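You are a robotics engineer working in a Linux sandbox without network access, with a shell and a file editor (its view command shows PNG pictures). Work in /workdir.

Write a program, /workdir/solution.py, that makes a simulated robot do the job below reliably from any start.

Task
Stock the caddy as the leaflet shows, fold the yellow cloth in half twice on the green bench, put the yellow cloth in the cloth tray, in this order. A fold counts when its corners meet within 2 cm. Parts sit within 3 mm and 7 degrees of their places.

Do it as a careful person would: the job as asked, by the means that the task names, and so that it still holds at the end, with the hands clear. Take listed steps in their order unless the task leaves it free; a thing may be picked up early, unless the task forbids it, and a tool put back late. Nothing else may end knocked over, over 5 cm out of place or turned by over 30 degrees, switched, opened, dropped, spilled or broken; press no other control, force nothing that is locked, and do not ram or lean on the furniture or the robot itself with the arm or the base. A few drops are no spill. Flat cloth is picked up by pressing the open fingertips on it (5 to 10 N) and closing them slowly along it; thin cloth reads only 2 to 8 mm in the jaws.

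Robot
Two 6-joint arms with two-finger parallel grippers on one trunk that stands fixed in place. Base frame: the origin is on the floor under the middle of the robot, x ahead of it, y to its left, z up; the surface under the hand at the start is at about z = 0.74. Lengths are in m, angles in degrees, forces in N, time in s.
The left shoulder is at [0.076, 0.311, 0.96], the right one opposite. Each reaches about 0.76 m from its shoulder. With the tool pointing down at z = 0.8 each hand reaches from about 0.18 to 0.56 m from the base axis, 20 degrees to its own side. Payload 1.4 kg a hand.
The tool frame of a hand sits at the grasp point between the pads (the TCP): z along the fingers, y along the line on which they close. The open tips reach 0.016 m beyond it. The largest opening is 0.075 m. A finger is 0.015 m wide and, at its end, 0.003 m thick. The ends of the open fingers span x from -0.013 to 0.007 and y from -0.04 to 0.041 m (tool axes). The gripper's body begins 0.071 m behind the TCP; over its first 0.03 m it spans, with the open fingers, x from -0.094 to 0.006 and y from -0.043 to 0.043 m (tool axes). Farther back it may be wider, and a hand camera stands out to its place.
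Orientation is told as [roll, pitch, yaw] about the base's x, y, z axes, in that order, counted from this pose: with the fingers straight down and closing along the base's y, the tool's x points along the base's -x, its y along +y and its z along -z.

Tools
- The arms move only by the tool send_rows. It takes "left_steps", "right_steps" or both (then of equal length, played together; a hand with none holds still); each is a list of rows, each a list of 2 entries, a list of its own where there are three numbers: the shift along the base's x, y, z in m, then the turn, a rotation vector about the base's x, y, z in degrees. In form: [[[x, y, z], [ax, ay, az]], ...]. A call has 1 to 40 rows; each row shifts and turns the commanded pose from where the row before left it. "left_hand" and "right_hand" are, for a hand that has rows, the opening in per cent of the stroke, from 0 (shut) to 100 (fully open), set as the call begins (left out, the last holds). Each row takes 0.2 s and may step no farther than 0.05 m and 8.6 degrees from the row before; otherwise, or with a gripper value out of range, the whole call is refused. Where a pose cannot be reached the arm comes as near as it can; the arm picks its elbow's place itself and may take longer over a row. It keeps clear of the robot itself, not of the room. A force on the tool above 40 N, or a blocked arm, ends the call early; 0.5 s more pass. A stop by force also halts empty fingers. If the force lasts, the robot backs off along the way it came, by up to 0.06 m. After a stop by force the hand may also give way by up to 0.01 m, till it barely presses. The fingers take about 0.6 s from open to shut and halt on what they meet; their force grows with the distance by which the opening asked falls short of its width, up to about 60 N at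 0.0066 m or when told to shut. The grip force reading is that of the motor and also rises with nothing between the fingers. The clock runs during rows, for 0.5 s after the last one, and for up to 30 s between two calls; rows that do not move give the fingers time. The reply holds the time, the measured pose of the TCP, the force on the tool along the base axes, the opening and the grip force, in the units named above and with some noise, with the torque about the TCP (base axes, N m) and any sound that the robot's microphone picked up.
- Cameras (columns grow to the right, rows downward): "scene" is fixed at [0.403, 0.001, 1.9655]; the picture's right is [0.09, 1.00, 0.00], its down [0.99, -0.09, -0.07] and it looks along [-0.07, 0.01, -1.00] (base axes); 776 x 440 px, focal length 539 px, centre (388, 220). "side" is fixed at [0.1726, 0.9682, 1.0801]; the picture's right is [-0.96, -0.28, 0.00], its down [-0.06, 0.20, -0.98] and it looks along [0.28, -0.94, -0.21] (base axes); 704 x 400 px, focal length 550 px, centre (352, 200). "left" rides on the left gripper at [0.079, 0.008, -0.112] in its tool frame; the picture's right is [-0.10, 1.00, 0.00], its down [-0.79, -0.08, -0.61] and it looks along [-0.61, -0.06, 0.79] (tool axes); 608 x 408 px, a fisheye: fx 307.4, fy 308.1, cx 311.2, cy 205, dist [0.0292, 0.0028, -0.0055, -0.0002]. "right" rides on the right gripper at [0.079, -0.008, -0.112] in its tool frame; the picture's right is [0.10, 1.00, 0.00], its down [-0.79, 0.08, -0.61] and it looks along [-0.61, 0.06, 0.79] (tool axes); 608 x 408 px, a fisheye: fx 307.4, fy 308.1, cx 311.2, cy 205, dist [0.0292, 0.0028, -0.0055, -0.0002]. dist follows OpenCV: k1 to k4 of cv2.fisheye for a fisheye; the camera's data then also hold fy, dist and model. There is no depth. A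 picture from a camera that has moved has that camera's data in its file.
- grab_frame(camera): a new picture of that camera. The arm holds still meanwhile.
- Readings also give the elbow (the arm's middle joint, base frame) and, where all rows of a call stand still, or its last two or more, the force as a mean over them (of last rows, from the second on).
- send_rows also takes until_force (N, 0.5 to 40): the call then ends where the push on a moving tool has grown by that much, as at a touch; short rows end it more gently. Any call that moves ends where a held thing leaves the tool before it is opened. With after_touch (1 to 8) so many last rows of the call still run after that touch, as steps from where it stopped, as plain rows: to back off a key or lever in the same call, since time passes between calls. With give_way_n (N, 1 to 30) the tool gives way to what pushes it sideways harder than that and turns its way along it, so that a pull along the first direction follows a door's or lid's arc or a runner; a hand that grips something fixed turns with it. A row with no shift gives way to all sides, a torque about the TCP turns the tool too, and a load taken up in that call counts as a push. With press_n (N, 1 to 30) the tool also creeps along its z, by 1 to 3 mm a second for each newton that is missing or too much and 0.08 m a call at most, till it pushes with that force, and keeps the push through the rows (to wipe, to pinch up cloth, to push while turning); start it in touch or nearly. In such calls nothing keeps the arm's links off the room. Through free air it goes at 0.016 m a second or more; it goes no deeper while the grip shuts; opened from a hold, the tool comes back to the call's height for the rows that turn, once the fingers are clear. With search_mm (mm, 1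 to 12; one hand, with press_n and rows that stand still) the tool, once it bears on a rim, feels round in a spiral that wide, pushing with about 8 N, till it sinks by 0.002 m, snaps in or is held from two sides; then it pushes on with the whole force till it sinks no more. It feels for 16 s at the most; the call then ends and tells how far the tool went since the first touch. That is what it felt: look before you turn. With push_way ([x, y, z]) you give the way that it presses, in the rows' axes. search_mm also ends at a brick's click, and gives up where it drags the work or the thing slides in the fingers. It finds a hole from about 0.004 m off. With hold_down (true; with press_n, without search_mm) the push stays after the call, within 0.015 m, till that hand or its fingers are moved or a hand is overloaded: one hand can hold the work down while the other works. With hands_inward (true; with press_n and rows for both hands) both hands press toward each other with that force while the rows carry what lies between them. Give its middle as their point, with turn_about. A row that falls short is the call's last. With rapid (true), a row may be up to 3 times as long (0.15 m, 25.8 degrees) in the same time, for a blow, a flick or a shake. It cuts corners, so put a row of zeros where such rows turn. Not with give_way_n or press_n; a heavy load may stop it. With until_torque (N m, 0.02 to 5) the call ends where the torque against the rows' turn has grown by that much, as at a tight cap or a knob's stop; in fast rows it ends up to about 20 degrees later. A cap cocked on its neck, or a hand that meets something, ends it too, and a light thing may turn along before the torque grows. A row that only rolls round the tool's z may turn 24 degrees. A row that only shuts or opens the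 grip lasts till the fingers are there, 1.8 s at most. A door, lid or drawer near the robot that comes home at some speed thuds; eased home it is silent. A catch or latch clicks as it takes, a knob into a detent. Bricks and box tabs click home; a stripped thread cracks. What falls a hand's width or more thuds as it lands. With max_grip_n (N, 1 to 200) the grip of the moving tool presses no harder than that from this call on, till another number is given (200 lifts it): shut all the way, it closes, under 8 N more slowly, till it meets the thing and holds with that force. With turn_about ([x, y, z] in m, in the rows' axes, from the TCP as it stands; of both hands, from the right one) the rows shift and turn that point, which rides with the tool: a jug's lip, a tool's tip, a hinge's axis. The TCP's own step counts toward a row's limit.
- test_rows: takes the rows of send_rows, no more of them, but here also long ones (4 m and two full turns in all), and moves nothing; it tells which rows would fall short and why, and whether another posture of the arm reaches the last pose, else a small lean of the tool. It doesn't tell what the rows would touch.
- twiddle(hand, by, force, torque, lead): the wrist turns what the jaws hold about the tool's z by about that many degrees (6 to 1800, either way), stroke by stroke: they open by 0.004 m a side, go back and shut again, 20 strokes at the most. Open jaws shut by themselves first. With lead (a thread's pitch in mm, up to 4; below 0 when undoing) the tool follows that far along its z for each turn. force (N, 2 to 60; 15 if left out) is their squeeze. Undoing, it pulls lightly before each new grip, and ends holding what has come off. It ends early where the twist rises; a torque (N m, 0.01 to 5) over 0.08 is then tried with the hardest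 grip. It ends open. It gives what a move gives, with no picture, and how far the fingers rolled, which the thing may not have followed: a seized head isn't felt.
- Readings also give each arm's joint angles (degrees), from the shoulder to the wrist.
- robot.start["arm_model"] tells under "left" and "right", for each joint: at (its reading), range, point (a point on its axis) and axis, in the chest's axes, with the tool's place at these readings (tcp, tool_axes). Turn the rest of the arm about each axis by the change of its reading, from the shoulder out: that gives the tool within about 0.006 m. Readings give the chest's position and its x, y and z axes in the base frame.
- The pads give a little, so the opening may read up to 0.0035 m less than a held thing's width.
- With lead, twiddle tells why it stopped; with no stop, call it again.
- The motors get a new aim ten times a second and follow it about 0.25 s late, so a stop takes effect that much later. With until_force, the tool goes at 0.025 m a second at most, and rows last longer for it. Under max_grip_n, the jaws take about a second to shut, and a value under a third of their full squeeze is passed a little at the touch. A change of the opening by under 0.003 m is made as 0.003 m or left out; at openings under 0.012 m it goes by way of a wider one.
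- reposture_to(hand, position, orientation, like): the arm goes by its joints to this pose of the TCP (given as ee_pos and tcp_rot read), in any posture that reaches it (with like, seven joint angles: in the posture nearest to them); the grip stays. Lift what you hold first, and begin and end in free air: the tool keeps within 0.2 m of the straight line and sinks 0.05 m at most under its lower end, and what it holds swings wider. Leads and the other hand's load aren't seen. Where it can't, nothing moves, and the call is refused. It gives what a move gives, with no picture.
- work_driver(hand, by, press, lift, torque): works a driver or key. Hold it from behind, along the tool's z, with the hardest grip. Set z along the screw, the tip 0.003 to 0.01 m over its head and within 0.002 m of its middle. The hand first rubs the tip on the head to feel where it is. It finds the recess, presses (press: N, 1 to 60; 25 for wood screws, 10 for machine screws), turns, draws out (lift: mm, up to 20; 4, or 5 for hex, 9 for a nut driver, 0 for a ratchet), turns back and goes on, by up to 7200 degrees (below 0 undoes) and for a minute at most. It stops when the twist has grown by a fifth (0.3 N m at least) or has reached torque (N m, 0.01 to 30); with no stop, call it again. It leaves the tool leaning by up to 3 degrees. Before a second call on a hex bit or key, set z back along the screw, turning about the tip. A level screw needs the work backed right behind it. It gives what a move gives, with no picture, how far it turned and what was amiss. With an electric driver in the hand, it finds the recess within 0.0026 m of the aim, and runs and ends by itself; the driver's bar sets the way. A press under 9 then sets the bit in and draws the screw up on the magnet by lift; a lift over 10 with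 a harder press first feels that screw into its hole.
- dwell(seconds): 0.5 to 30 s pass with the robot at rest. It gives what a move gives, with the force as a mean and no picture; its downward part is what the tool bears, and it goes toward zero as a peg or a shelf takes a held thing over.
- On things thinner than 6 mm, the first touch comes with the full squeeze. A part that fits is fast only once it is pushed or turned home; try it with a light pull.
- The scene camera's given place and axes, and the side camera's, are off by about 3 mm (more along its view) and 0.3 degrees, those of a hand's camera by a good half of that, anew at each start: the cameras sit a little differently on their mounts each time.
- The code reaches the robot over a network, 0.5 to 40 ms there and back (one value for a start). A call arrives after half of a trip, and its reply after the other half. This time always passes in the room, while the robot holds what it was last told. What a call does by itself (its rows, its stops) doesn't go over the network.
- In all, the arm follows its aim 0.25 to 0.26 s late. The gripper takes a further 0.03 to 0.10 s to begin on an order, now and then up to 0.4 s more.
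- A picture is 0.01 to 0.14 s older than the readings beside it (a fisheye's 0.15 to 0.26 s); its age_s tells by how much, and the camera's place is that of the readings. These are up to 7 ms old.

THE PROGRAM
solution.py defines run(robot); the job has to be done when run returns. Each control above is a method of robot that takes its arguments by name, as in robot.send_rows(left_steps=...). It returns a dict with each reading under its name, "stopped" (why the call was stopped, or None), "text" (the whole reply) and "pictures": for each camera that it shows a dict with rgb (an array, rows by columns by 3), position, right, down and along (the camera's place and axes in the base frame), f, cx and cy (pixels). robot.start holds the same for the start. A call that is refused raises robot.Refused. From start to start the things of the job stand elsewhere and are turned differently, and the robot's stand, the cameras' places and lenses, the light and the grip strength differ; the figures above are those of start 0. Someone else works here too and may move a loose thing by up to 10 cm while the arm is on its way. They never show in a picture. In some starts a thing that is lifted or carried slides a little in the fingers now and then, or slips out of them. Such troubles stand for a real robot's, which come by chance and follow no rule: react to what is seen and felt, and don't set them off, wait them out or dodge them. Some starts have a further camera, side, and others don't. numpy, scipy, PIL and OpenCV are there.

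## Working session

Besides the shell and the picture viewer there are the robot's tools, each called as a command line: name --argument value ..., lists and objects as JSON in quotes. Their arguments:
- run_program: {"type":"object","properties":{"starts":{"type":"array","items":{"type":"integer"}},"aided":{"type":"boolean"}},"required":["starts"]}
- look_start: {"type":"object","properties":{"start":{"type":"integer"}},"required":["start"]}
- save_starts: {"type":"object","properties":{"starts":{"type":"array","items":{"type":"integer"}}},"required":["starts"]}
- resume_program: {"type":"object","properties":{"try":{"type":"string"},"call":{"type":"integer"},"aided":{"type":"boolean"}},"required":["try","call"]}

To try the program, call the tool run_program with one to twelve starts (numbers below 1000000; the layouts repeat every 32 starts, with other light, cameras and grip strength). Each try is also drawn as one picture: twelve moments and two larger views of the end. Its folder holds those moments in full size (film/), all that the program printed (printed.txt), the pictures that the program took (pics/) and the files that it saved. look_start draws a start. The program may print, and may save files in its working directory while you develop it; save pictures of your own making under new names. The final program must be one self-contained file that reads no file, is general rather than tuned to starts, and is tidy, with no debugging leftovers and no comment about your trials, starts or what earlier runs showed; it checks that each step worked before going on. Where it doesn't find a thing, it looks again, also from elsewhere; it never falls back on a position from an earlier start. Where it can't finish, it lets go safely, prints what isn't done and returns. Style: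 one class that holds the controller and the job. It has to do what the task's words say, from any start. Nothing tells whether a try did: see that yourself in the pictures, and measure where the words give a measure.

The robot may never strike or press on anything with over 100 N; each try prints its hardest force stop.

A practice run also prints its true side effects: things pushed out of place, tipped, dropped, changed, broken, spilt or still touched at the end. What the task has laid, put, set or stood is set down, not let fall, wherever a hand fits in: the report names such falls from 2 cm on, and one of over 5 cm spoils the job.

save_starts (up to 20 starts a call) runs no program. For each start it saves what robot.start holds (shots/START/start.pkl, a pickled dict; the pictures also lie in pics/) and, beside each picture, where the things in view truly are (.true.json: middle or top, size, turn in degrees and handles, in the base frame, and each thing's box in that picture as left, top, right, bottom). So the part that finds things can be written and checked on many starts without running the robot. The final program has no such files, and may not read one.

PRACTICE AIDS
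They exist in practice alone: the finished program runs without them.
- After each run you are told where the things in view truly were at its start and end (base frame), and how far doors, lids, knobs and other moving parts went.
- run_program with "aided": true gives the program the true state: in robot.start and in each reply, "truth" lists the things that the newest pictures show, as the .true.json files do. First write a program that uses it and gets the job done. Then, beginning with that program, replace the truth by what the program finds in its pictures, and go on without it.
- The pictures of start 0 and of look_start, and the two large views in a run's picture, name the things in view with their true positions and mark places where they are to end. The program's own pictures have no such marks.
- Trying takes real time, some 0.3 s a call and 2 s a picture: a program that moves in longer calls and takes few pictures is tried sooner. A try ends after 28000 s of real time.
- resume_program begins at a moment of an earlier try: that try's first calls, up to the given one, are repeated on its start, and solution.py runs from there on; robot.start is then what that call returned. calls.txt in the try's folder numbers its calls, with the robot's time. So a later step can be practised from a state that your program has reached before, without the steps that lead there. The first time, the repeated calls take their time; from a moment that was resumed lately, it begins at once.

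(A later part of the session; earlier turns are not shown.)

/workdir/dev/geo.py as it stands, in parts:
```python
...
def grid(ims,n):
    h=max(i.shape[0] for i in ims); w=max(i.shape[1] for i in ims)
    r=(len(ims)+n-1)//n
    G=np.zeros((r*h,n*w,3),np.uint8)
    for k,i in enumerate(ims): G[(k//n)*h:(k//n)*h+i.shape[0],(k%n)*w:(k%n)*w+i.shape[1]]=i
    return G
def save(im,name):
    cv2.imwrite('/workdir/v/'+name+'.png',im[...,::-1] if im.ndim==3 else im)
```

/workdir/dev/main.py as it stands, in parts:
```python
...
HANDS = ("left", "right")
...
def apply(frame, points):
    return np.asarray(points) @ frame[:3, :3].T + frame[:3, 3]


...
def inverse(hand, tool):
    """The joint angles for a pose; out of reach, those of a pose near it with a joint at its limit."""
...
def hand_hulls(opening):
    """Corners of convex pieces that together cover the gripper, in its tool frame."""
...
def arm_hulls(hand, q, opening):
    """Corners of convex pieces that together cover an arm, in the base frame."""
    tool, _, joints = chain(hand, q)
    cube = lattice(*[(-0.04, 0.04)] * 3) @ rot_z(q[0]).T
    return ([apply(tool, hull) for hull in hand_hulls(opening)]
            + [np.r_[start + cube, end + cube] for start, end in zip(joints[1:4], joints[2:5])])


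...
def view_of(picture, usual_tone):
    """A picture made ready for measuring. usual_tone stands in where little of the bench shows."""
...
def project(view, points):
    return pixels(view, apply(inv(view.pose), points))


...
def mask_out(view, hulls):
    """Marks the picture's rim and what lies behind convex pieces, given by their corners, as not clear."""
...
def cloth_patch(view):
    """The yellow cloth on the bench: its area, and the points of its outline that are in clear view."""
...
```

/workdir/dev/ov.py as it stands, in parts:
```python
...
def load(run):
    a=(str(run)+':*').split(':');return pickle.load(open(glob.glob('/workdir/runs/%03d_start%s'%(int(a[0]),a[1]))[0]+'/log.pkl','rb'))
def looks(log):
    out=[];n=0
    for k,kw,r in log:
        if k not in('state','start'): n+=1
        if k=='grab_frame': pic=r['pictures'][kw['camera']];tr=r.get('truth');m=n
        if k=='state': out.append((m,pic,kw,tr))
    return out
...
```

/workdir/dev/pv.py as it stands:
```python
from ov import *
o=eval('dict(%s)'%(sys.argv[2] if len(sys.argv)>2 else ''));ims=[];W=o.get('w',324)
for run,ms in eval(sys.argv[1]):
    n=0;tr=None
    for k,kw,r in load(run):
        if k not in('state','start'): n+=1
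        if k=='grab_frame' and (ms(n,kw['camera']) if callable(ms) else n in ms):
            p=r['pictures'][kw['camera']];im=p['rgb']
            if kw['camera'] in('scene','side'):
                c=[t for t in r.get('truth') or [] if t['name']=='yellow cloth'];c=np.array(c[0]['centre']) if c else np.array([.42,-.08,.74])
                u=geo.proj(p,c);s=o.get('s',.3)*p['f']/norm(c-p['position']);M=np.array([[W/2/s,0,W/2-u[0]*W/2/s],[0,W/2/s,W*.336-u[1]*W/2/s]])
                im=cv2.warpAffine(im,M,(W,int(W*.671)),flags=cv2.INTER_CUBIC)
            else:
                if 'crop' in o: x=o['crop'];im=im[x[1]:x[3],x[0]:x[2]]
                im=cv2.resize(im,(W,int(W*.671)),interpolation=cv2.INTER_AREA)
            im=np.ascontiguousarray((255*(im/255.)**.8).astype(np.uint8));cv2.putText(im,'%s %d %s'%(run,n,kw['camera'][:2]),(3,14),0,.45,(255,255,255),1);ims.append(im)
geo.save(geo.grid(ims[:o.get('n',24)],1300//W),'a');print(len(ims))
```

run_program --starts '[0,4,8,14,11,30,5,10,17,29]' --aided true

```text
start 0: the program ran to its end; ended at 174 s after 97 calls; force stops 0; side effects: none; picture: runs/016_start0/film.png
truly, at the start (base frame, m): caddy middle [0.508, 0.238, 0.757], turned 108.0 degrees; blue tissue pack middle [0.32, 0.267, 0.775], turned -176.0 degrees; red air blower middle [0.333, 0.189, 0.797], turned 102.0 degrees; dropper bottle middle [0.339, 0.366, 0.787], turned -124.0 degrees; purple inspection torch middle [0.305, 0.123, 0.775], turned 41.0 degrees; swab tube middle [0.27, 0.195, 0.779], turned -106.0 degrees; finger cot jar middle [0.382, 0.081, 0.77], turned 83.0 degrees; yellow cloth middle [0.419, -0.131, 0.742], its own corners [[0.257, 0.002, 0.741], [0.287, -0.293, 0.741], [0.579, -0.248, 0.741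], [0.553, 0.018, 0.741]], 95% lying open; green bench top [0.58, -0.1, 0.74], turned 90.0 degrees; cloth tray top [0.423, -0.43, 0.744], turned 53.0 degrees
truly, at the end (base frame, m): caddy middle [0.508, 0.238, 0.757], turned 108.0 degrees; blue tissue pack middle [0.32, 0.267, 0.775], turned -176.0 degrees; red air blower middle [0.333, 0.189, 0.797], turned 102.0 degrees; dropper bottle middle [0.339, 0.366, 0.787], turned -124.0 degrees; purple inspection torch middle [0.305, 0.123, 0.775], turned 41.0 degrees; swab tube middle [0.27, 0.195, 0.779], turned -106.0 degrees; finger cot jar middle [0.382, 0.081, 0.77], turned 83.0 degrees; yellow cloth middle [0.443, -0.414, 0.751], its own corners [[0.363, -0.435, 0.745], [0.345, -0.452, 0.746], [0.344, -0.447, 0.745], [0.356, -0.456, 0.745]], 25% lying open; green bench top [0.58, -0.1, 0.74], turned 90.0 degrees; cloth tray top [0.423, -0.43, 0.744], turned 53.0 degrees; cloth tray middle [0.423, -0.43, 0.751], turned -127.0 degrees
{'op': 0.04, 'stretch': 0.01}
F1 [-7, 0] [-8, 0]
FOLD2 [[-20, 18], [4, -7], [15, -11], [2, -1]] 45
TRAY [[11, 12], [-7, -4], [-8, 0], [4, -8]] 25

start 4: the program ran to its end; ended at 53 s after 27 calls; force stops 0; side effects: ck cloth is still touched; picture: runs/016_start4/film.png
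truly, at the start (base frame, m): caddy middle [0.514, 0.438, 0.757], turned -3.0 degrees; blue tissue pack middle [0.454, 0.251, 0.775], turned -17.0 degrees; red air blower middle [0.327, 0.332, 0.797], turned 31.0 degrees; dropper bottle middle [0.518, 0.169, 0.787], turned -161.0 degrees; purple inspection torch middle [0.428, 0.158, 0.775], turned 25.0 degrees; swab tube middle [0.255, 0.394, 0.779], turned -43.0 degrees; finger cot jar middle [0.316, 0.225, 0.77], turned -89.0 degrees; yellow cloth middle [0.423, -0.01, 0.742], its own corners [[0.243, 0.095, 0.741], [0.319, -0.191, 0.741], [0.6, -0.101, 0.741], [0.533, 0.156, 0.741]], 95% lying open; green bench top [0.58, 0.0, 0.74], turned 90.0 degrees; cloth tray top [0.521, -0.318, 0.744], turned 107.0 degrees; cloth tray middle [0.521, -0.318, 0.751], turned -73.0 degrees
truly, at the end (base frame, m): caddy middle [0.514, 0.438, 0.757], turned -3.0 degrees; blue tissue pack middle [0.454, 0.251, 0.775], turned -17.0 degrees; red air blower middle [0.327, 0.332, 0.797], turned 31.0 degrees; dropper bottle middle [0.518, 0.169, 0.787], turned -161.0 degrees; purple inspection torch middle [0.428, 0.158, 0.775], turned 25.0 degrees; swab tube middle [0.255, 0.394, 0.779], turned -43.0 degrees; finger cot jar middle [0.316, 0.225, 0.77], turned -89.0 degrees; yellow cloth middle [0.423, -0.01, 0.742], its own corners [[0.243, 0.095, 0.741], [0.319, -0.191, 0.741], [0.6, -0.101, 0.741], [0.533, 0.156, 0.741]], 95% lying open; green bench top [0.58, 0.0, 0.74], turned 90.0 degrees; cloth tray top [0.521, -0.318, 0.744], turned 107.0 degrees; cloth tray middle [0.521, -0.318, 0.751], turned -73.0 degrees; caddy leaflet middle [0.799, 0.137, 0.873], turned -76.0 degrees
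{'op': 0.04, 'stretch': 0.02, 'shift': 1}
EXC RuntimeError('the cloth has been moved')

start 8: the program ran to its end; ended at 97 s after 52 calls; force stops 0; side effects: none; picture: runs/016_start8/film.png
truly, at the start (base frame, m): caddy middle [0.455, 0.276, 0.757], turned 70.0 degrees; blue tissue pack middle [0.415, 0.441, 0.775], turned -5.0 degrees; red air blower middle [0.292, 0.154, 0.797], turned -24.0 degrees; dropper bottle middle [0.242, 0.404, 0.787], turned -74.0 degrees; purple inspection torch middle [0.251, 0.333, 0.775], turned 140.0 degrees; swab tube middle [0.225, 0.268, 0.779], turned -17.0 degrees; finger cot jar middle [0.218, 0.076, 0.77], turned -155.0 degrees; yellow cloth middle [0.395, -0.133, 0.742], its own corners [[0.248, 0.016, 0.741], [0.247, -0.28, 0.741], [0.542, -0.266, 0.741], [0.544, 0.001, 0.741]], 95% lying open; green bench top [0.58, -0.1, 0.74], turned 90.0 degrees; cloth tray top [0.405, -0.456, 0.744], turned 105.0 degrees; cloth tray middle [0.405, -0.456, 0.751], turned -75.0 degrees
truly, at the end (base frame, m): caddy middle [0.455, 0.276, 0.757], turned 70.0 degrees; blue tissue pack middle [0.415, 0.441, 0.775], turned -5.0 degrees; red air blower middle [0.292, 0.154, 0.797], turned -24.0 degrees; dropper bottle middle [0.242, 0.404, 0.787], turned -74.0 degrees; purple inspection torch middle [0.251, 0.333, 0.775], turned 140.0 degrees; swab tube middle [0.225, 0.268, 0.779], turned -17.0 degrees; finger cot jar middle [0.218, 0.076, 0.77], turned -155.0 degrees; yellow cloth middle [0.383, -0.099, 0.742], its own corners [[0.318, 0.053, 0.743], [0.304, -0.242, 0.741], [0.311, -0.243, 0.741], [0.322, 0.052, 0.741]], 51% lying open; green bench top [0.58, -0.1, 0.74], turned 90.0 degrees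; cloth tray top [0.405, -0.456, 0.744], turned 105.0 degrees; cloth tray middle [0.405, -0.456, 0.751], turned -75.0 degrees
{'op': 0.05, 'stretch': 0.01, 'shift': 1}
F1 [-4, 1] [-7, 1]
EXC RuntimeError('the cloth has been moved')

start 14: the program ran to its end; ended at 103 s after 62 calls; force stops 0; side effects: none; picture: runs/016_start14/film.png
truly, at the start (base frame, m): caddy middle [0.517, 0.257, 0.757], turned -89.0 degrees; blue tissue pack middle [0.62, 0.305, 0.775], turned -173.0 degrees; red air blower middle [0.326, 0.262, 0.797], turned -105.0 degrees; dropper bottle middle [0.591, 0.411, 0.787], turned 138.0 degrees; purple inspection torch middle [0.287, 0.13, 0.775], turned 112.0 degrees; swab tube middle [0.396, 0.433, 0.779], turned -114.0 degrees; finger cot jar middle [0.405, 0.121, 0.77], turned -171.0 degrees; yellow cloth middle [0.404, -0.094, 0.742], its own corners [[0.257, 0.055, 0.741], [0.256, -0.241, 0.741], [0.551, -0.227, 0.741], [0.553, 0.04, 0.741]], 95% lying open; green bench top [0.63, -0.05, 0.74], turned 90.0 degrees; cloth tray top [0.527, -0.392, 0.744], turned 97.0 degrees
truly, at the end (base frame, m): caddy middle [0.517, 0.257, 0.757], turned -89.0 degrees; blue tissue pack middle [0.62, 0.305, 0.775], turned -173.0 degrees; red air blower middle [0.326, 0.262, 0.797], turned -105.0 degrees; dropper bottle middle [0.591, 0.411, 0.787], turned 138.0 degrees; purple inspection torch middle [0.287, 0.13, 0.775], turned 112.0 degrees; swab tube middle [0.396, 0.433, 0.779], turned -114.0 degrees; finger cot jar middle [0.405, 0.121, 0.77], turned -171.0 degrees; yellow cloth middle [0.417, -0.097, 0.742], its own corners [[0.27, 0.044, 0.741], [0.298, -0.252, 0.741], [0.544, -0.245, 0.741], [0.552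, 0.054, 0.741]], 90% lying open; green bench top [0.63, -0.05, 0.74], turned 90.0 degrees; cloth tray top [0.527, -0.392, 0.744], turned 97.0 degrees; cloth tray middle [0.527, -0.392, 0.751], turned -83.0 degrees; caddy leaflet middle [0.784, 0.167, 0.873], turned -90.0 degrees
{'op': 0.05, 'stretch': 0.02, 'f': 10}
EXC RuntimeError('the fingers do not get hold of the cloth')

start 11: the program ran to its end; ended at 176 s after 96 calls; force stops 0; side effects: none; picture: runs/016_start11/film.png
truly, at the start (base frame, m): caddy middle [0.518, 0.249, 0.757], turned 16.0 degrees; blue tissue pack middle [0.299, 0.14, 0.775], turned 164.0 degrees; red air blower middle [0.365, 0.498, 0.797], turned -30.0 degrees; dropper bottle middle [0.332, 0.357, 0.787], turned -63.0 degrees; purple inspection torch middle [0.276, 0.27, 0.775], turned -53.0 degrees; swab tube middle [0.24, 0.374, 0.779], turned 165.0 degrees; finger cot jar middle [0.23, 0.152, 0.77], turned -124.0 degrees; yellow cloth middle [0.367, -0.073, 0.742], its own corners [[0.244, 0.096, 0.741], [0.198, -0.196, 0.741], [0.492, -0.227, 0.741], [0.535, 0.037, 0.741]], 95% lying open; green bench top [0.58, -0.05, 0.74], turned 90.0 degrees; cloth tray top [0.447, -0.349, 0.744], turned 97.0 degrees; cloth tray middle [0.447, -0.349, 0.751], turned -83.0 degrees
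truly, at the end (base frame, m): caddy middle [0.518, 0.249, 0.757], turned 16.0 degrees; blue tissue pack middle [0.299, 0.14, 0.775], turned 164.0 degrees; red air blower middle [0.365, 0.498, 0.797], turned -30.0 degrees; dropper bottle middle [0.332, 0.357, 0.787], turned -63.0 degrees; purple inspection torch middle [0.276, 0.27, 0.775], turned -53.0 degrees; swab tube middle [0.24, 0.374, 0.779], turned 165.0 degrees; finger cot jar middle [0.23, 0.152, 0.77], turned -124.0 degrees; yellow cloth middle [0.455, -0.339, 0.753], its own corners [[0.393, -0.341, 0.745], [0.411, -0.431, 0.747], [0.414, -0.443, 0.745], [0.408, -0.344, 0.745]], 25% lying open; green bench top [0.58, -0.05, 0.74], turned 90.0 degrees; cloth tray top [0.447, -0.349, 0.744], turned 97.0 degrees; cloth tray middle [0.447, -0.349, 0.751], turned -83.0 degrees
{'op': 0.06, 'op2': 0.06, 'shift': 1}
F1 [-7, -1] [-8, -3]
FOLD2 [[-4, 44], [-8, -33], [4, -44], [8, 33]] 88
TRAY [[-14, 49], [4, -41], [8, -53], [2, 46]] 104

start 30: the program ran to its end; ended at 172 s after 97 calls; force stops 0; side effects: none; picture: runs/016_start30/film.png
truly, at the start (base frame, m): caddy middle [0.586, 0.253, 0.757], turned 161.0 degrees; blue tissue pack middle [0.433, 0.232, 0.775], turned 40.0 degrees; red air blower middle [0.292, 0.263, 0.797], turned -15.0 degrees; dropper bottle middle [0.401, 0.319, 0.787], turned 9.0 degrees; purple inspection torch middle [0.482, 0.127, 0.775], turned 157.0 degrees; swab tube middle [0.454, 0.436, 0.779], turned -170.0 degrees; finger cot jar middle [0.283, 0.085, 0.77], turned 82.0 degrees; yellow cloth middle [0.429, -0.078, 0.742], its own corners [[0.261, 0.047, 0.741], [0.305, -0.246, 0.741], [0.595, -0.187, 0.741], [0.556, 0.077, 0.741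]], 95% lying open; green bench top [0.63, -0.05, 0.74], turned 90.0 degrees; cloth tray top [0.562, -0.362, 0.744], turned 79.0 degrees; cloth tray middle [0.562, -0.362, 0.751], turned -101.0 degrees
truly, at the end (base frame, m): caddy middle [0.586, 0.253, 0.757], turned 161.0 degrees; blue tissue pack middle [0.433, 0.232, 0.775], turned 40.0 degrees; red air blower middle [0.292, 0.263, 0.797], turned -15.0 degrees; dropper bottle middle [0.401, 0.319, 0.787], turned 9.0 degrees; purple inspection torch middle [0.482, 0.127, 0.775], turned 157.0 degrees; swab tube middle [0.454, 0.436, 0.779], turned -170.0 degrees; finger cot jar middle [0.283, 0.085, 0.77], turned 82.0 degrees; yellow cloth middle [0.566, -0.374, 0.756], its own corners [[0.516, -0.424, 0.75], [0.506, -0.39, 0.748], [0.498, -0.313, 0.745], [0.505, -0.281, 0.746]], 24% lying open; green bench top [0.63, -0.05, 0.74], turned 90.0 degrees; cloth tray top [0.562, -0.362, 0.744], turned 79.0 degrees; cloth tray middle [0.562, -0.362, 0.751], turned -101.0 degrees
{'op': 0.04, 'op2': 0.035, 'f': 10, 'shift': 1}
F1 [-8, -3] [-6, -3]
FOLD2 [[-54, 24], [-32, -18], [28, -65], [58, 58]] 127
TRAY [[10, -72], [0, -38], [-8, 39], [-1, 71]] 143

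start 5: the program ran to its end; ended at 78 s after 35 calls; force stops 0; side effects: ck swabs is still touched; ck cloth is still touched; picture: runs/016_start5/film.png
truly, at the start (base frame, m): caddy middle [0.607, 0.167, 0.757], turned 38.0 degrees; blue tissue pack middle [0.38, 0.29, 0.775], turned 171.0 degrees; red air blower middle [0.424, 0.122, 0.797], turned -13.0 degrees; dropper bottle middle [0.349, 0.055, 0.787], turned -2.0 degrees; purple inspection torch middle [0.395, 0.201, 0.775], turned 65.0 degrees; swab tube middle [0.53, 0.014, 0.779], turned -175.0 degrees; finger cot jar middle [0.417, 0.363, 0.77], turned 143.0 degrees; yellow cloth middle [0.563, -0.16, 0.742], its own corners [[0.416, -0.012, 0.741], [0.416, -0.307, 0.741], [0.711, -0.292, 0.741], [0.712, -0.026, 0.741]], 94% lying open; green bench top [0.68, -0.15, 0.74], turned 90.0 degrees; cloth tray top [0.562, -0.51, 0.744], turned 111.0 degrees
truly, at the end (base frame, m): caddy middle [0.607, 0.167, 0.757], turned 38.0 degrees; blue tissue pack middle [0.38, 0.29, 0.775], turned 171.0 degrees; red air blower middle [0.424, 0.122, 0.797], turned -13.0 degrees; dropper bottle middle [0.349, 0.055, 0.787], turned -2.0 degrees; purple inspection torch middle [0.395, 0.201, 0.775], turned 65.0 degrees; swab tube middle [0.533, 0.014, 0.78], turned -175.0 degrees; finger cot jar middle [0.417, 0.363, 0.77], turned 143.0 degrees; yellow cloth middle [0.472, -0.134, 0.742], its own corners [[0.325, 0.016, 0.741], [0.325, -0.282, 0.741], [0.618, -0.271, 0.741], [0.621, 0.002, 0.741]], 94% lying open; green bench top [0.68, -0.15, 0.74], turned 90.0 degrees; cloth tray top [0.562, -0.51, 0.744], turned 111.0 degrees; cloth tray middle [0.562, -0.51, 0.751], turned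 -69.0 degrees; caddy leaflet middle [0.923, 0.007, 0.873], turned -94.0 degrees
{'bias': 0.01}
EXC RuntimeError('the cloth has been moved')

start 10: the program ran to its end; ended at 167 s after 80 calls; force stops 0; side effects: none; picture: runs/016_start10/film.png
truly, at the start (base frame, m): caddy middle [0.67, 0.238, 0.757], turned 75.0 degrees; blue tissue pack middle [0.498, 0.405, 0.775], turned -140.0 degrees; red air blower middle [0.507, 0.227, 0.797], turned 137.0 degrees; dropper bottle middle [0.409, 0.38, 0.787], turned 135.0 degrees; purple inspection torch middle [0.526, 0.155, 0.775], turned -29.0 degrees; swab tube middle [0.462, 0.164, 0.779], turned -123.0 degrees; finger cot jar middle [0.405, 0.234, 0.77], turned 8.0 degrees; yellow cloth middle [0.601, -0.083, 0.742], its own corners [[0.459, 0.07, 0.741], [0.449, -0.226, 0.741], [0.744, -0.221, 0.741], [0.754, 0.046, 0.741]], 94% lying open; green bench top [0.73, -0.05, 0.74], turned 90.0 degrees; cloth tray top [0.573, -0.418, 0.744], turned 97.0 degrees
truly, at the end (base frame, m): caddy middle [0.67, 0.238, 0.757], turned 75.0 degrees; blue tissue pack middle [0.498, 0.405, 0.775], turned -140.0 degrees; red air blower middle [0.507, 0.227, 0.797], turned 137.0 degrees; dropper bottle middle [0.409, 0.38, 0.787], turned 135.0 degrees; purple inspection torch middle [0.526, 0.155, 0.775], turned -29.0 degrees; swab tube middle [0.462, 0.164, 0.779], turned -123.0 degrees; finger cot jar middle [0.405, 0.234, 0.77], turned 8.0 degrees; yellow cloth middle [0.41, -0.064, 0.744], its own corners [[0.333, -0.117, 0.741], [0.344, -0.143, 0.743], [0.349, -0.144, 0.742], [0.349, -0.142, 0.741]], 27% lying open; green bench top [0.73, -0.05, 0.74], turned 90.0 degrees; cloth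 tray top [0.573, -0.418, 0.744], turned 97.0 degrees; cloth tray middle [0.573, -0.418, 0.751], turned -83.0 degrees
{'bias': -0.01, 'shift': 1}
F1 [-6, 2] [-6, 0]
FOLD2 [[-11, 20], [0, -6], [5, -8], [5, -6]] 31
EXC RuntimeError('there is no way to the tray')

start 17: the program ran to its end; ended at 204 s after 119 calls; force stops 0; side effects: none; picture: runs/016_start17/film.png
truly, at the start (base frame, m): caddy middle [0.53, 0.139, 0.757], turned -10.0 degrees; blue tissue pack middle [0.29, 0.123, 0.775], turned -154.0 degrees; red air blower middle [0.327, 0.199, 0.797], turned -38.0 degrees; dropper bottle middle [0.348, 0.101, 0.787], turned -104.0 degrees; purple inspection torch middle [0.36, 0.414, 0.775], turned -158.0 degrees; swab tube middle [0.427, 0.301, 0.779], turned 116.0 degrees; finger cot jar middle [0.415, 0.452, 0.77], turned -90.0 degrees; yellow cloth middle [0.446, -0.147, 0.744], its own corners [[0.294, -0.004, 0.741], [0.312, -0.3, 0.743], [0.597, -0.263, 0.766], [0.59, -0.007, 0.741]], 91% lying open; green bench top [0.63, -0.1, 0.74], turned 90.0 degrees; cloth tray top [0.473, -0.38, 0.744], turned 95.0 degrees
truly, at the end (base frame, m): caddy middle [0.53, 0.139, 0.757], turned -10.0 degrees; blue tissue pack middle [0.29, 0.123, 0.775], turned -154.0 degrees; red air blower middle [0.327, 0.199, 0.797], turned -38.0 degrees; dropper bottle middle [0.348, 0.101, 0.787], turned -104.0 degrees; purple inspection torch middle [0.36, 0.414, 0.775], turned -158.0 degrees; swab tube middle [0.427, 0.301, 0.779], turned 116.0 degrees; finger cot jar middle [0.415, 0.452, 0.77], turned -90.0 degrees; yellow cloth middle [0.481, -0.387, 0.759], its own corners [[0.419, -0.331, 0.748], [0.437, -0.33, 0.745], [0.485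, -0.44, 0.745], [0.473, -0.394, 0.745]], 25% lying open; green bench top [0.63, -0.1, 0.74], turned 90.0 degrees; cloth tray top [0.474, -0.391, 0.744], turned 95.0 degrees; cloth tray middle [0.474, -0.391, 0.751], turned -85.0 degrees
{'f': 5}
F1 [-11, 6] [-66, -30]
FOLD2 [[-1, -12], [-96, -2], [72, -12], [25, 26]] 168
TRAY [[-34, 43], [-16, 44], [32, -66], [20, -20]] 127

start 29: the program ran to its end; ended at 163 s after 95 calls; force stops 0; side effects: none; picture: runs/016_start29/film.png
truly, at the start (base frame, m): caddy middle [0.534, 0.373, 0.757], turned -53.0 degrees; blue tissue pack middle [0.345, 0.459, 0.775], turned 62.0 degrees; red air blower middle [0.509, 0.14, 0.797], turned 52.0 degrees; dropper bottle middle [0.343, 0.284, 0.787], turned 119.0 degrees; purple inspection torch middle [0.33, 0.197, 0.775], turned -144.0 degrees; swab tube middle [0.423, 0.214, 0.779], turned 150.0 degrees; finger cot jar middle [0.249, 0.204, 0.77], turned 116.0 degrees; yellow cloth middle [0.425, -0.063, 0.742], its own corners [[0.256, 0.06, 0.741], [0.303, -0.232, 0.741], [0.592, -0.171, 0.741], [0.551, 0.093, 0.741]], 95% lying open; green bench top [0.63, -0.05, 0.74], turned 90.0 degrees; cloth tray top [0.536, -0.376, 0.744], turned 111.0 degrees; red grating case middle [0.4, 0.91, 0.749], turned -98.0 degrees
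truly, at the end (base frame, m): caddy middle [0.534, 0.373, 0.757], turned -53.0 degrees; blue tissue pack middle [0.345, 0.459, 0.775], turned 62.0 degrees; red air blower middle [0.509, 0.14, 0.797], turned 52.0 degrees; dropper bottle middle [0.343, 0.284, 0.787], turned 119.0 degrees; purple inspection torch middle [0.33, 0.197, 0.775], turned -144.0 degrees; swab tube middle [0.423, 0.214, 0.779], turned 150.0 degrees; finger cot jar middle [0.249, 0.204, 0.77], turned 116.0 degrees; yellow cloth middle [0.552, -0.397, 0.754], its own corners [[0.454, -0.338, 0.745], [0.49, -0.345, 0.746], [0.497, -0.326, 0.745], [0.503, -0.307, 0.748]], 27% lying open; green bench top [0.63, -0.05, 0.74], turned 90.0 degrees; cloth tray top [0.536, -0.376, 0.744], turned 111.0 degrees; cloth tray middle [0.536, -0.376, 0.751], turned -69.0 degrees
{'inset': 0.03, 'roll': 24, 'shift': 1}
F1 [-13, -3] [-8, -3]
FOLD2 [[-26, -4], [-6, -24], [12, 4], [20, 24]] 55
TRAY [[-32, -9], [4, -16], [11, 3], [17, 22]] 58
```

```bash
cd /workdir; for s in 0 11 30 10 29 14; do echo == $s; grep "PINCH\|CLOTH pinched\|CLOTH FOLD1\|PLAN2" runs/016_start$s/log.txt | sed 's/  */ /g; s/\. / /g; s/\.]/]/g; s/, 74[0-9]//g; s/ top.*//' | cut -c1-140; done; cd dev; python pv.py "[('16:%d'%s,lambda n,c,s=s:n>{0:48,11:47,30:48,29:46}[s] and n<{0:76,11:75,30:76,29:74}[s] and c!='scene') for s in (0,11,30,29)]" "w=216,n=24"
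```

```text
== 0
[32 68] PINCH left [146.3 151.2] [136.1 134.2] soft 2.9 firm 2.9 [-3.5 2.7 12.5]
[33 68] PINCH right [149.7 147.8] [135.9 133.3] soft 2.9 firm 1.9 [-1.1 -0.5 13.6]
[34 68] CLOTH pinched [[274, 4], [309, -294], [565, -265], [532, 31]]
[50 96] CLOTH FOLD1 [[329, 34], [355, -263], [363, -263], [336, 34]]
[50 96] PLAN2 0.5604948200783506 ['right'] [389.1 -48.8 740 ] 1
[59 112] PINCH right [152.7 152.3] [124.9 133.7] soft 12.5 firm 2.6 [ 1.2 1.6 14.2]
[60 112] CLOTH pinched [[339, 21], [392, -247], [397, -251], [344, 23]]
[82 150] PINCH3 22.3 4.1000000000000005
[84 150] CLOTH pinched [[361, -168], [378, -192], [388, -199], [380, -188]]
== 11
[31 65] PINCH left [147.8 150.8] [123.4 123.1] soft 3.8 firm 3.0 [-1.3 1.1 11.9]
[32 65] PINCH right [151.1 147 ] [125.9 118.6] soft 8.0 firm 3.0 [-2.4 -0.9 14.6]
[33 65] CLOTH pinched [[273, 91], [233, -206], [464, -235], [506, 57]]
[49 95] CLOTH FOLD1 [[364, 108], [327, -186], [335, -183], [371, 109]]
[49 95] PLAN2 1.0443519169208708 ['right'] [413.7 -15.5 740 ] 1
[58 113] PINCH right [155 151.5] [134.7 125.4] soft 13.7 firm 8.0 [-0.1 -0.6 12.3]
[59 113] CLOTH pinched [[356, 78], [329, -165], [337, -165], [363, 80]]
[81 153] PINCH3 13.299999999999999 3.8
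[83 153] CLOTH pinched [[365, -69], [361, -146], [371, -157], [378, -81]]
== 30
[32 65] PINCH left [152.1 146.6] [137.4 134.6] soft 7.0 firm 2.2 [-3 1.5 12.7]
[33 65] PINCH right [149 148.2] [135.8 134.5] soft 3.3 firm 3.3 [ 0.9 0.6 15 ]
[34 65] CLOTH pinched [[277, 50], [325, -245], [580, -206], [535, 89]]
[50 94] CLOTH FOLD1 [[310, 54], [355, -241], [361, -238], [318, 57]]
[50 94] PLAN2 0.5502568216675204 ['right'] [382 -54.9 740 ] 1
[59 110] PINCH right [155.3 157.4] [138.5 140.3] soft 6.3 firm 1.9 [-1.7 -0.3 17.4]
[60 110] CLOTH pinched [[325, 43], [356, -230], [363, -230], [333, 47]]
[82 147] PINCH3 2.6 2.6
[84 147] CLOTH pinched [[330, -163], [346, -197], [410, -252], [442, -130]]
== 10
[39 90] PINCH left [159.7 153 ] [141.1 138.6] soft 6.6 firm 2.4 [-2 0 11.9]
[40 90] PINCH right [161.4 160.8] [145 144.3] soft 11.5 firm 2.4 [-0.6 -0.2 13.3]
[41 90] CLOTH pinched [[366, 88], [371, -211], [630, -209], [627, 90]]
[57 121] CLOTH FOLD1 [[393, 112], [379, -184], [385, -184], [399, 110]]
[57 121] PLAN2 1.0793438148441672 ['right'] [423.8 -9.2 740 ] 1
[66 138] PINCH right [157 155] [140.4 138.5] soft 10.9 firm 4.2 [ 1.4 0.3 11.2]
[67 138] CLOTH pinched [[404, 100], [391, -179], [397, -178], [408, 98]]
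== 29
[31 62] PINCH left [154.1 146.6] [136.9 133 ] soft 7.6 firm 2.2 [-1.8 0.6 9.6]
[32 62] PINCH right [149.5 147 ] [134.5 134.5] soft 2.4 firm 2.0 [-3.2 -0.1 10.2]
[33 62] CLOTH pinched [[274, 66], [318, -230], [575, -191], [528, 103]]
[48 90] CLOTH FOLD1 [[300, 111], [338, -186], [346, -183], [313, 114]]
[48 90] PLAN2 1.3051023483157065 ['right'] [ 366.7 -180.3 740 ] -1
[57 107] PINCH right [149.8 155.7] [134.9 132 ] soft 4.8 firm 4.8 [ 1.7 0 10.6]
[58 107] CLOTH pinched [[304, 88], [345, -173], [353, -172], [318, 100]]
[80 143] PINCH3 9.6 3.2
[82 143] CLOTH pinched [[297, -54], [317, -74], [333, -44], [342, -24]]
== 14
[32 68] PINCH left [151.1 152.3] [138.1 137.7] soft 14.8 firm 2.8 [-3.6 2.6 13.2]
[33 68] PINCH right [153 147.1] [143.5 126.2] soft 15.3 firm 6.3 [-2.3 -1.1 16.8]
[34 68] CLOTH pinched [[276, 55], [282, -244], [536, -244], [535, 54]]
[45 83] PINCH left [144.6 150.9] [120.4 134.6] soft 17.8 firm 2.7 [-2.4 1.6 14.6]
[46 83] PINCH right [150.5 148.7] [122.8 126.5] soft 17.9 firm 2.4 [ 0.1 0 15.3]
[47 83] CLOTH pinched [[277, 49], [295, -250], [535, -240], [524, 59]]
[58 98] PINCH left [144.3 145.6] [123.1 121.4] soft 11.1 firm 3.4 [-2.5 1.7 14.4]
[59 98] PINCH right [139 134.2] [130.2 107.8] soft 3.1 firm 2.4 [-1.3 -0.5 16.2]
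[60 98] CLOTH pinched [[290, 48], [311, -250], [542, -239], [526, 60]]
20
```

View /workdir/v/a.png

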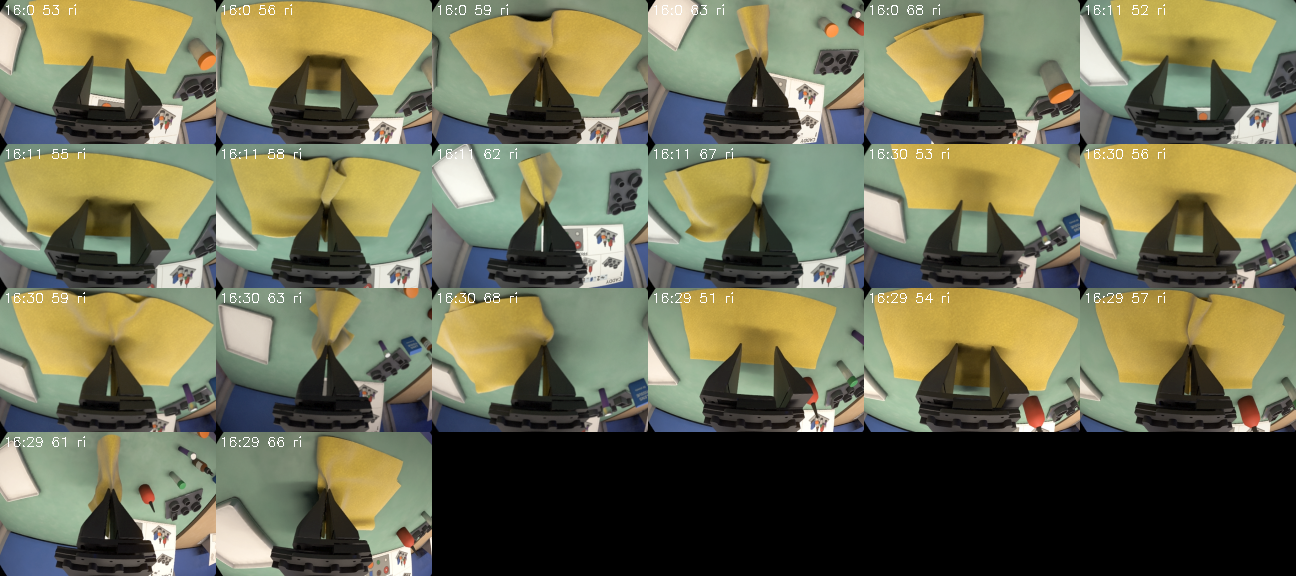

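```bash
cd /workdir/dev; cat > cv.py <<'E'
from ov import *
ims=[]
for run,ms in eval(sys.argv[1]):
    L={m:(p,st) for m,p,st,tr in looks(load(run))}
    for m in ms:
        if m<0: m=sorted(L)[m]
        p,st=L[m];c=st['camera'];v=view_of(p,np.array([-.2,-.18,4.6],np.float32));v.pose=st['eye']
        if c in HANDS:
            v.shade=.8;own=hand_hulls(st['gap'][c]);o=[h for h in HANDS if h!=c][0]
            mask_out(v,[apply(st['frames'][c],h) for h in own[:1]+own[3:]]+arm_hulls(o,inverse(o,st['frames'][o]),st['gap'][o]))
        im=np.ascontiguousarray((255*(p['rgb']/255.)**.8).astype(np.uint8));im[v.clear==0]//=2;q=cloth_patch(v)
        if q is not None:
            for u,f in zip(project(v,q.rim),q.free): cv2.circle(im,tuple(u.round().astype(int)),1,(0,255,255) if f else (255,0,0),-1)
        im=cv2.resize(im,(432,290),interpolation=cv2.INTER_AREA);cv2.putText(im,'%s %d'%(run,m),(3,14),0,.5,(255,255,255),1);ims.append(im)
geo.save(geo.grid(ims,3),'a')
E
python cv.py "[('16:4',[-1]),('16:8',[-1]),('16:5',[-1]),('16:10',[-1]),('16:17',[-1]),('16:0',[-1])]"; grep "PINCH\|CLOTH" ../runs/016_start17/log.txt | head -8 | cut -c1-150
```

```text
[4 6] CLOTH start [[294, -4, 741], [312, -300, 743], [597, -263, 766], [590, -7, 741]] top 0.77 open 0.91
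[31 66] PINCH left [154.6 152.4] [137.6 137.1] soft 7.7 firm 2.2 [ 1.1 -1.  11.1]
[32 66] PINCH right [150.7 140.3] [131.4 120.7] soft 2.4 firm 2.0 [-1.8  0.   9.5]
[33 66] CLOTH pinched [[310, -7, 741], [333, -290, 766], [574, -258, 772], [571, -2, 741]] top 0.772 open 0.8
[44 81] PINCH left [147.7 155. ] [135.6 136.7] soft 2.4 firm 2.4 [-2.6  2.7 10.4]
[45 81] PINCH right [147.5 140.2] [131.1 121.5] soft 2.6 firm 2.6 [-2.   1.5 11.3]
[46 81] CLOTH pinched [[312, -9, 741], [340, -285, 769], [582, -257, 771], [573, 3, 741]] top 0.776 open 0.79
[51 87] CLOTH lifted [[447, -19, 773], [454, -303, 818], [540, -264, 810], [447, -10, 774]] top 0.936 open 0.15
```

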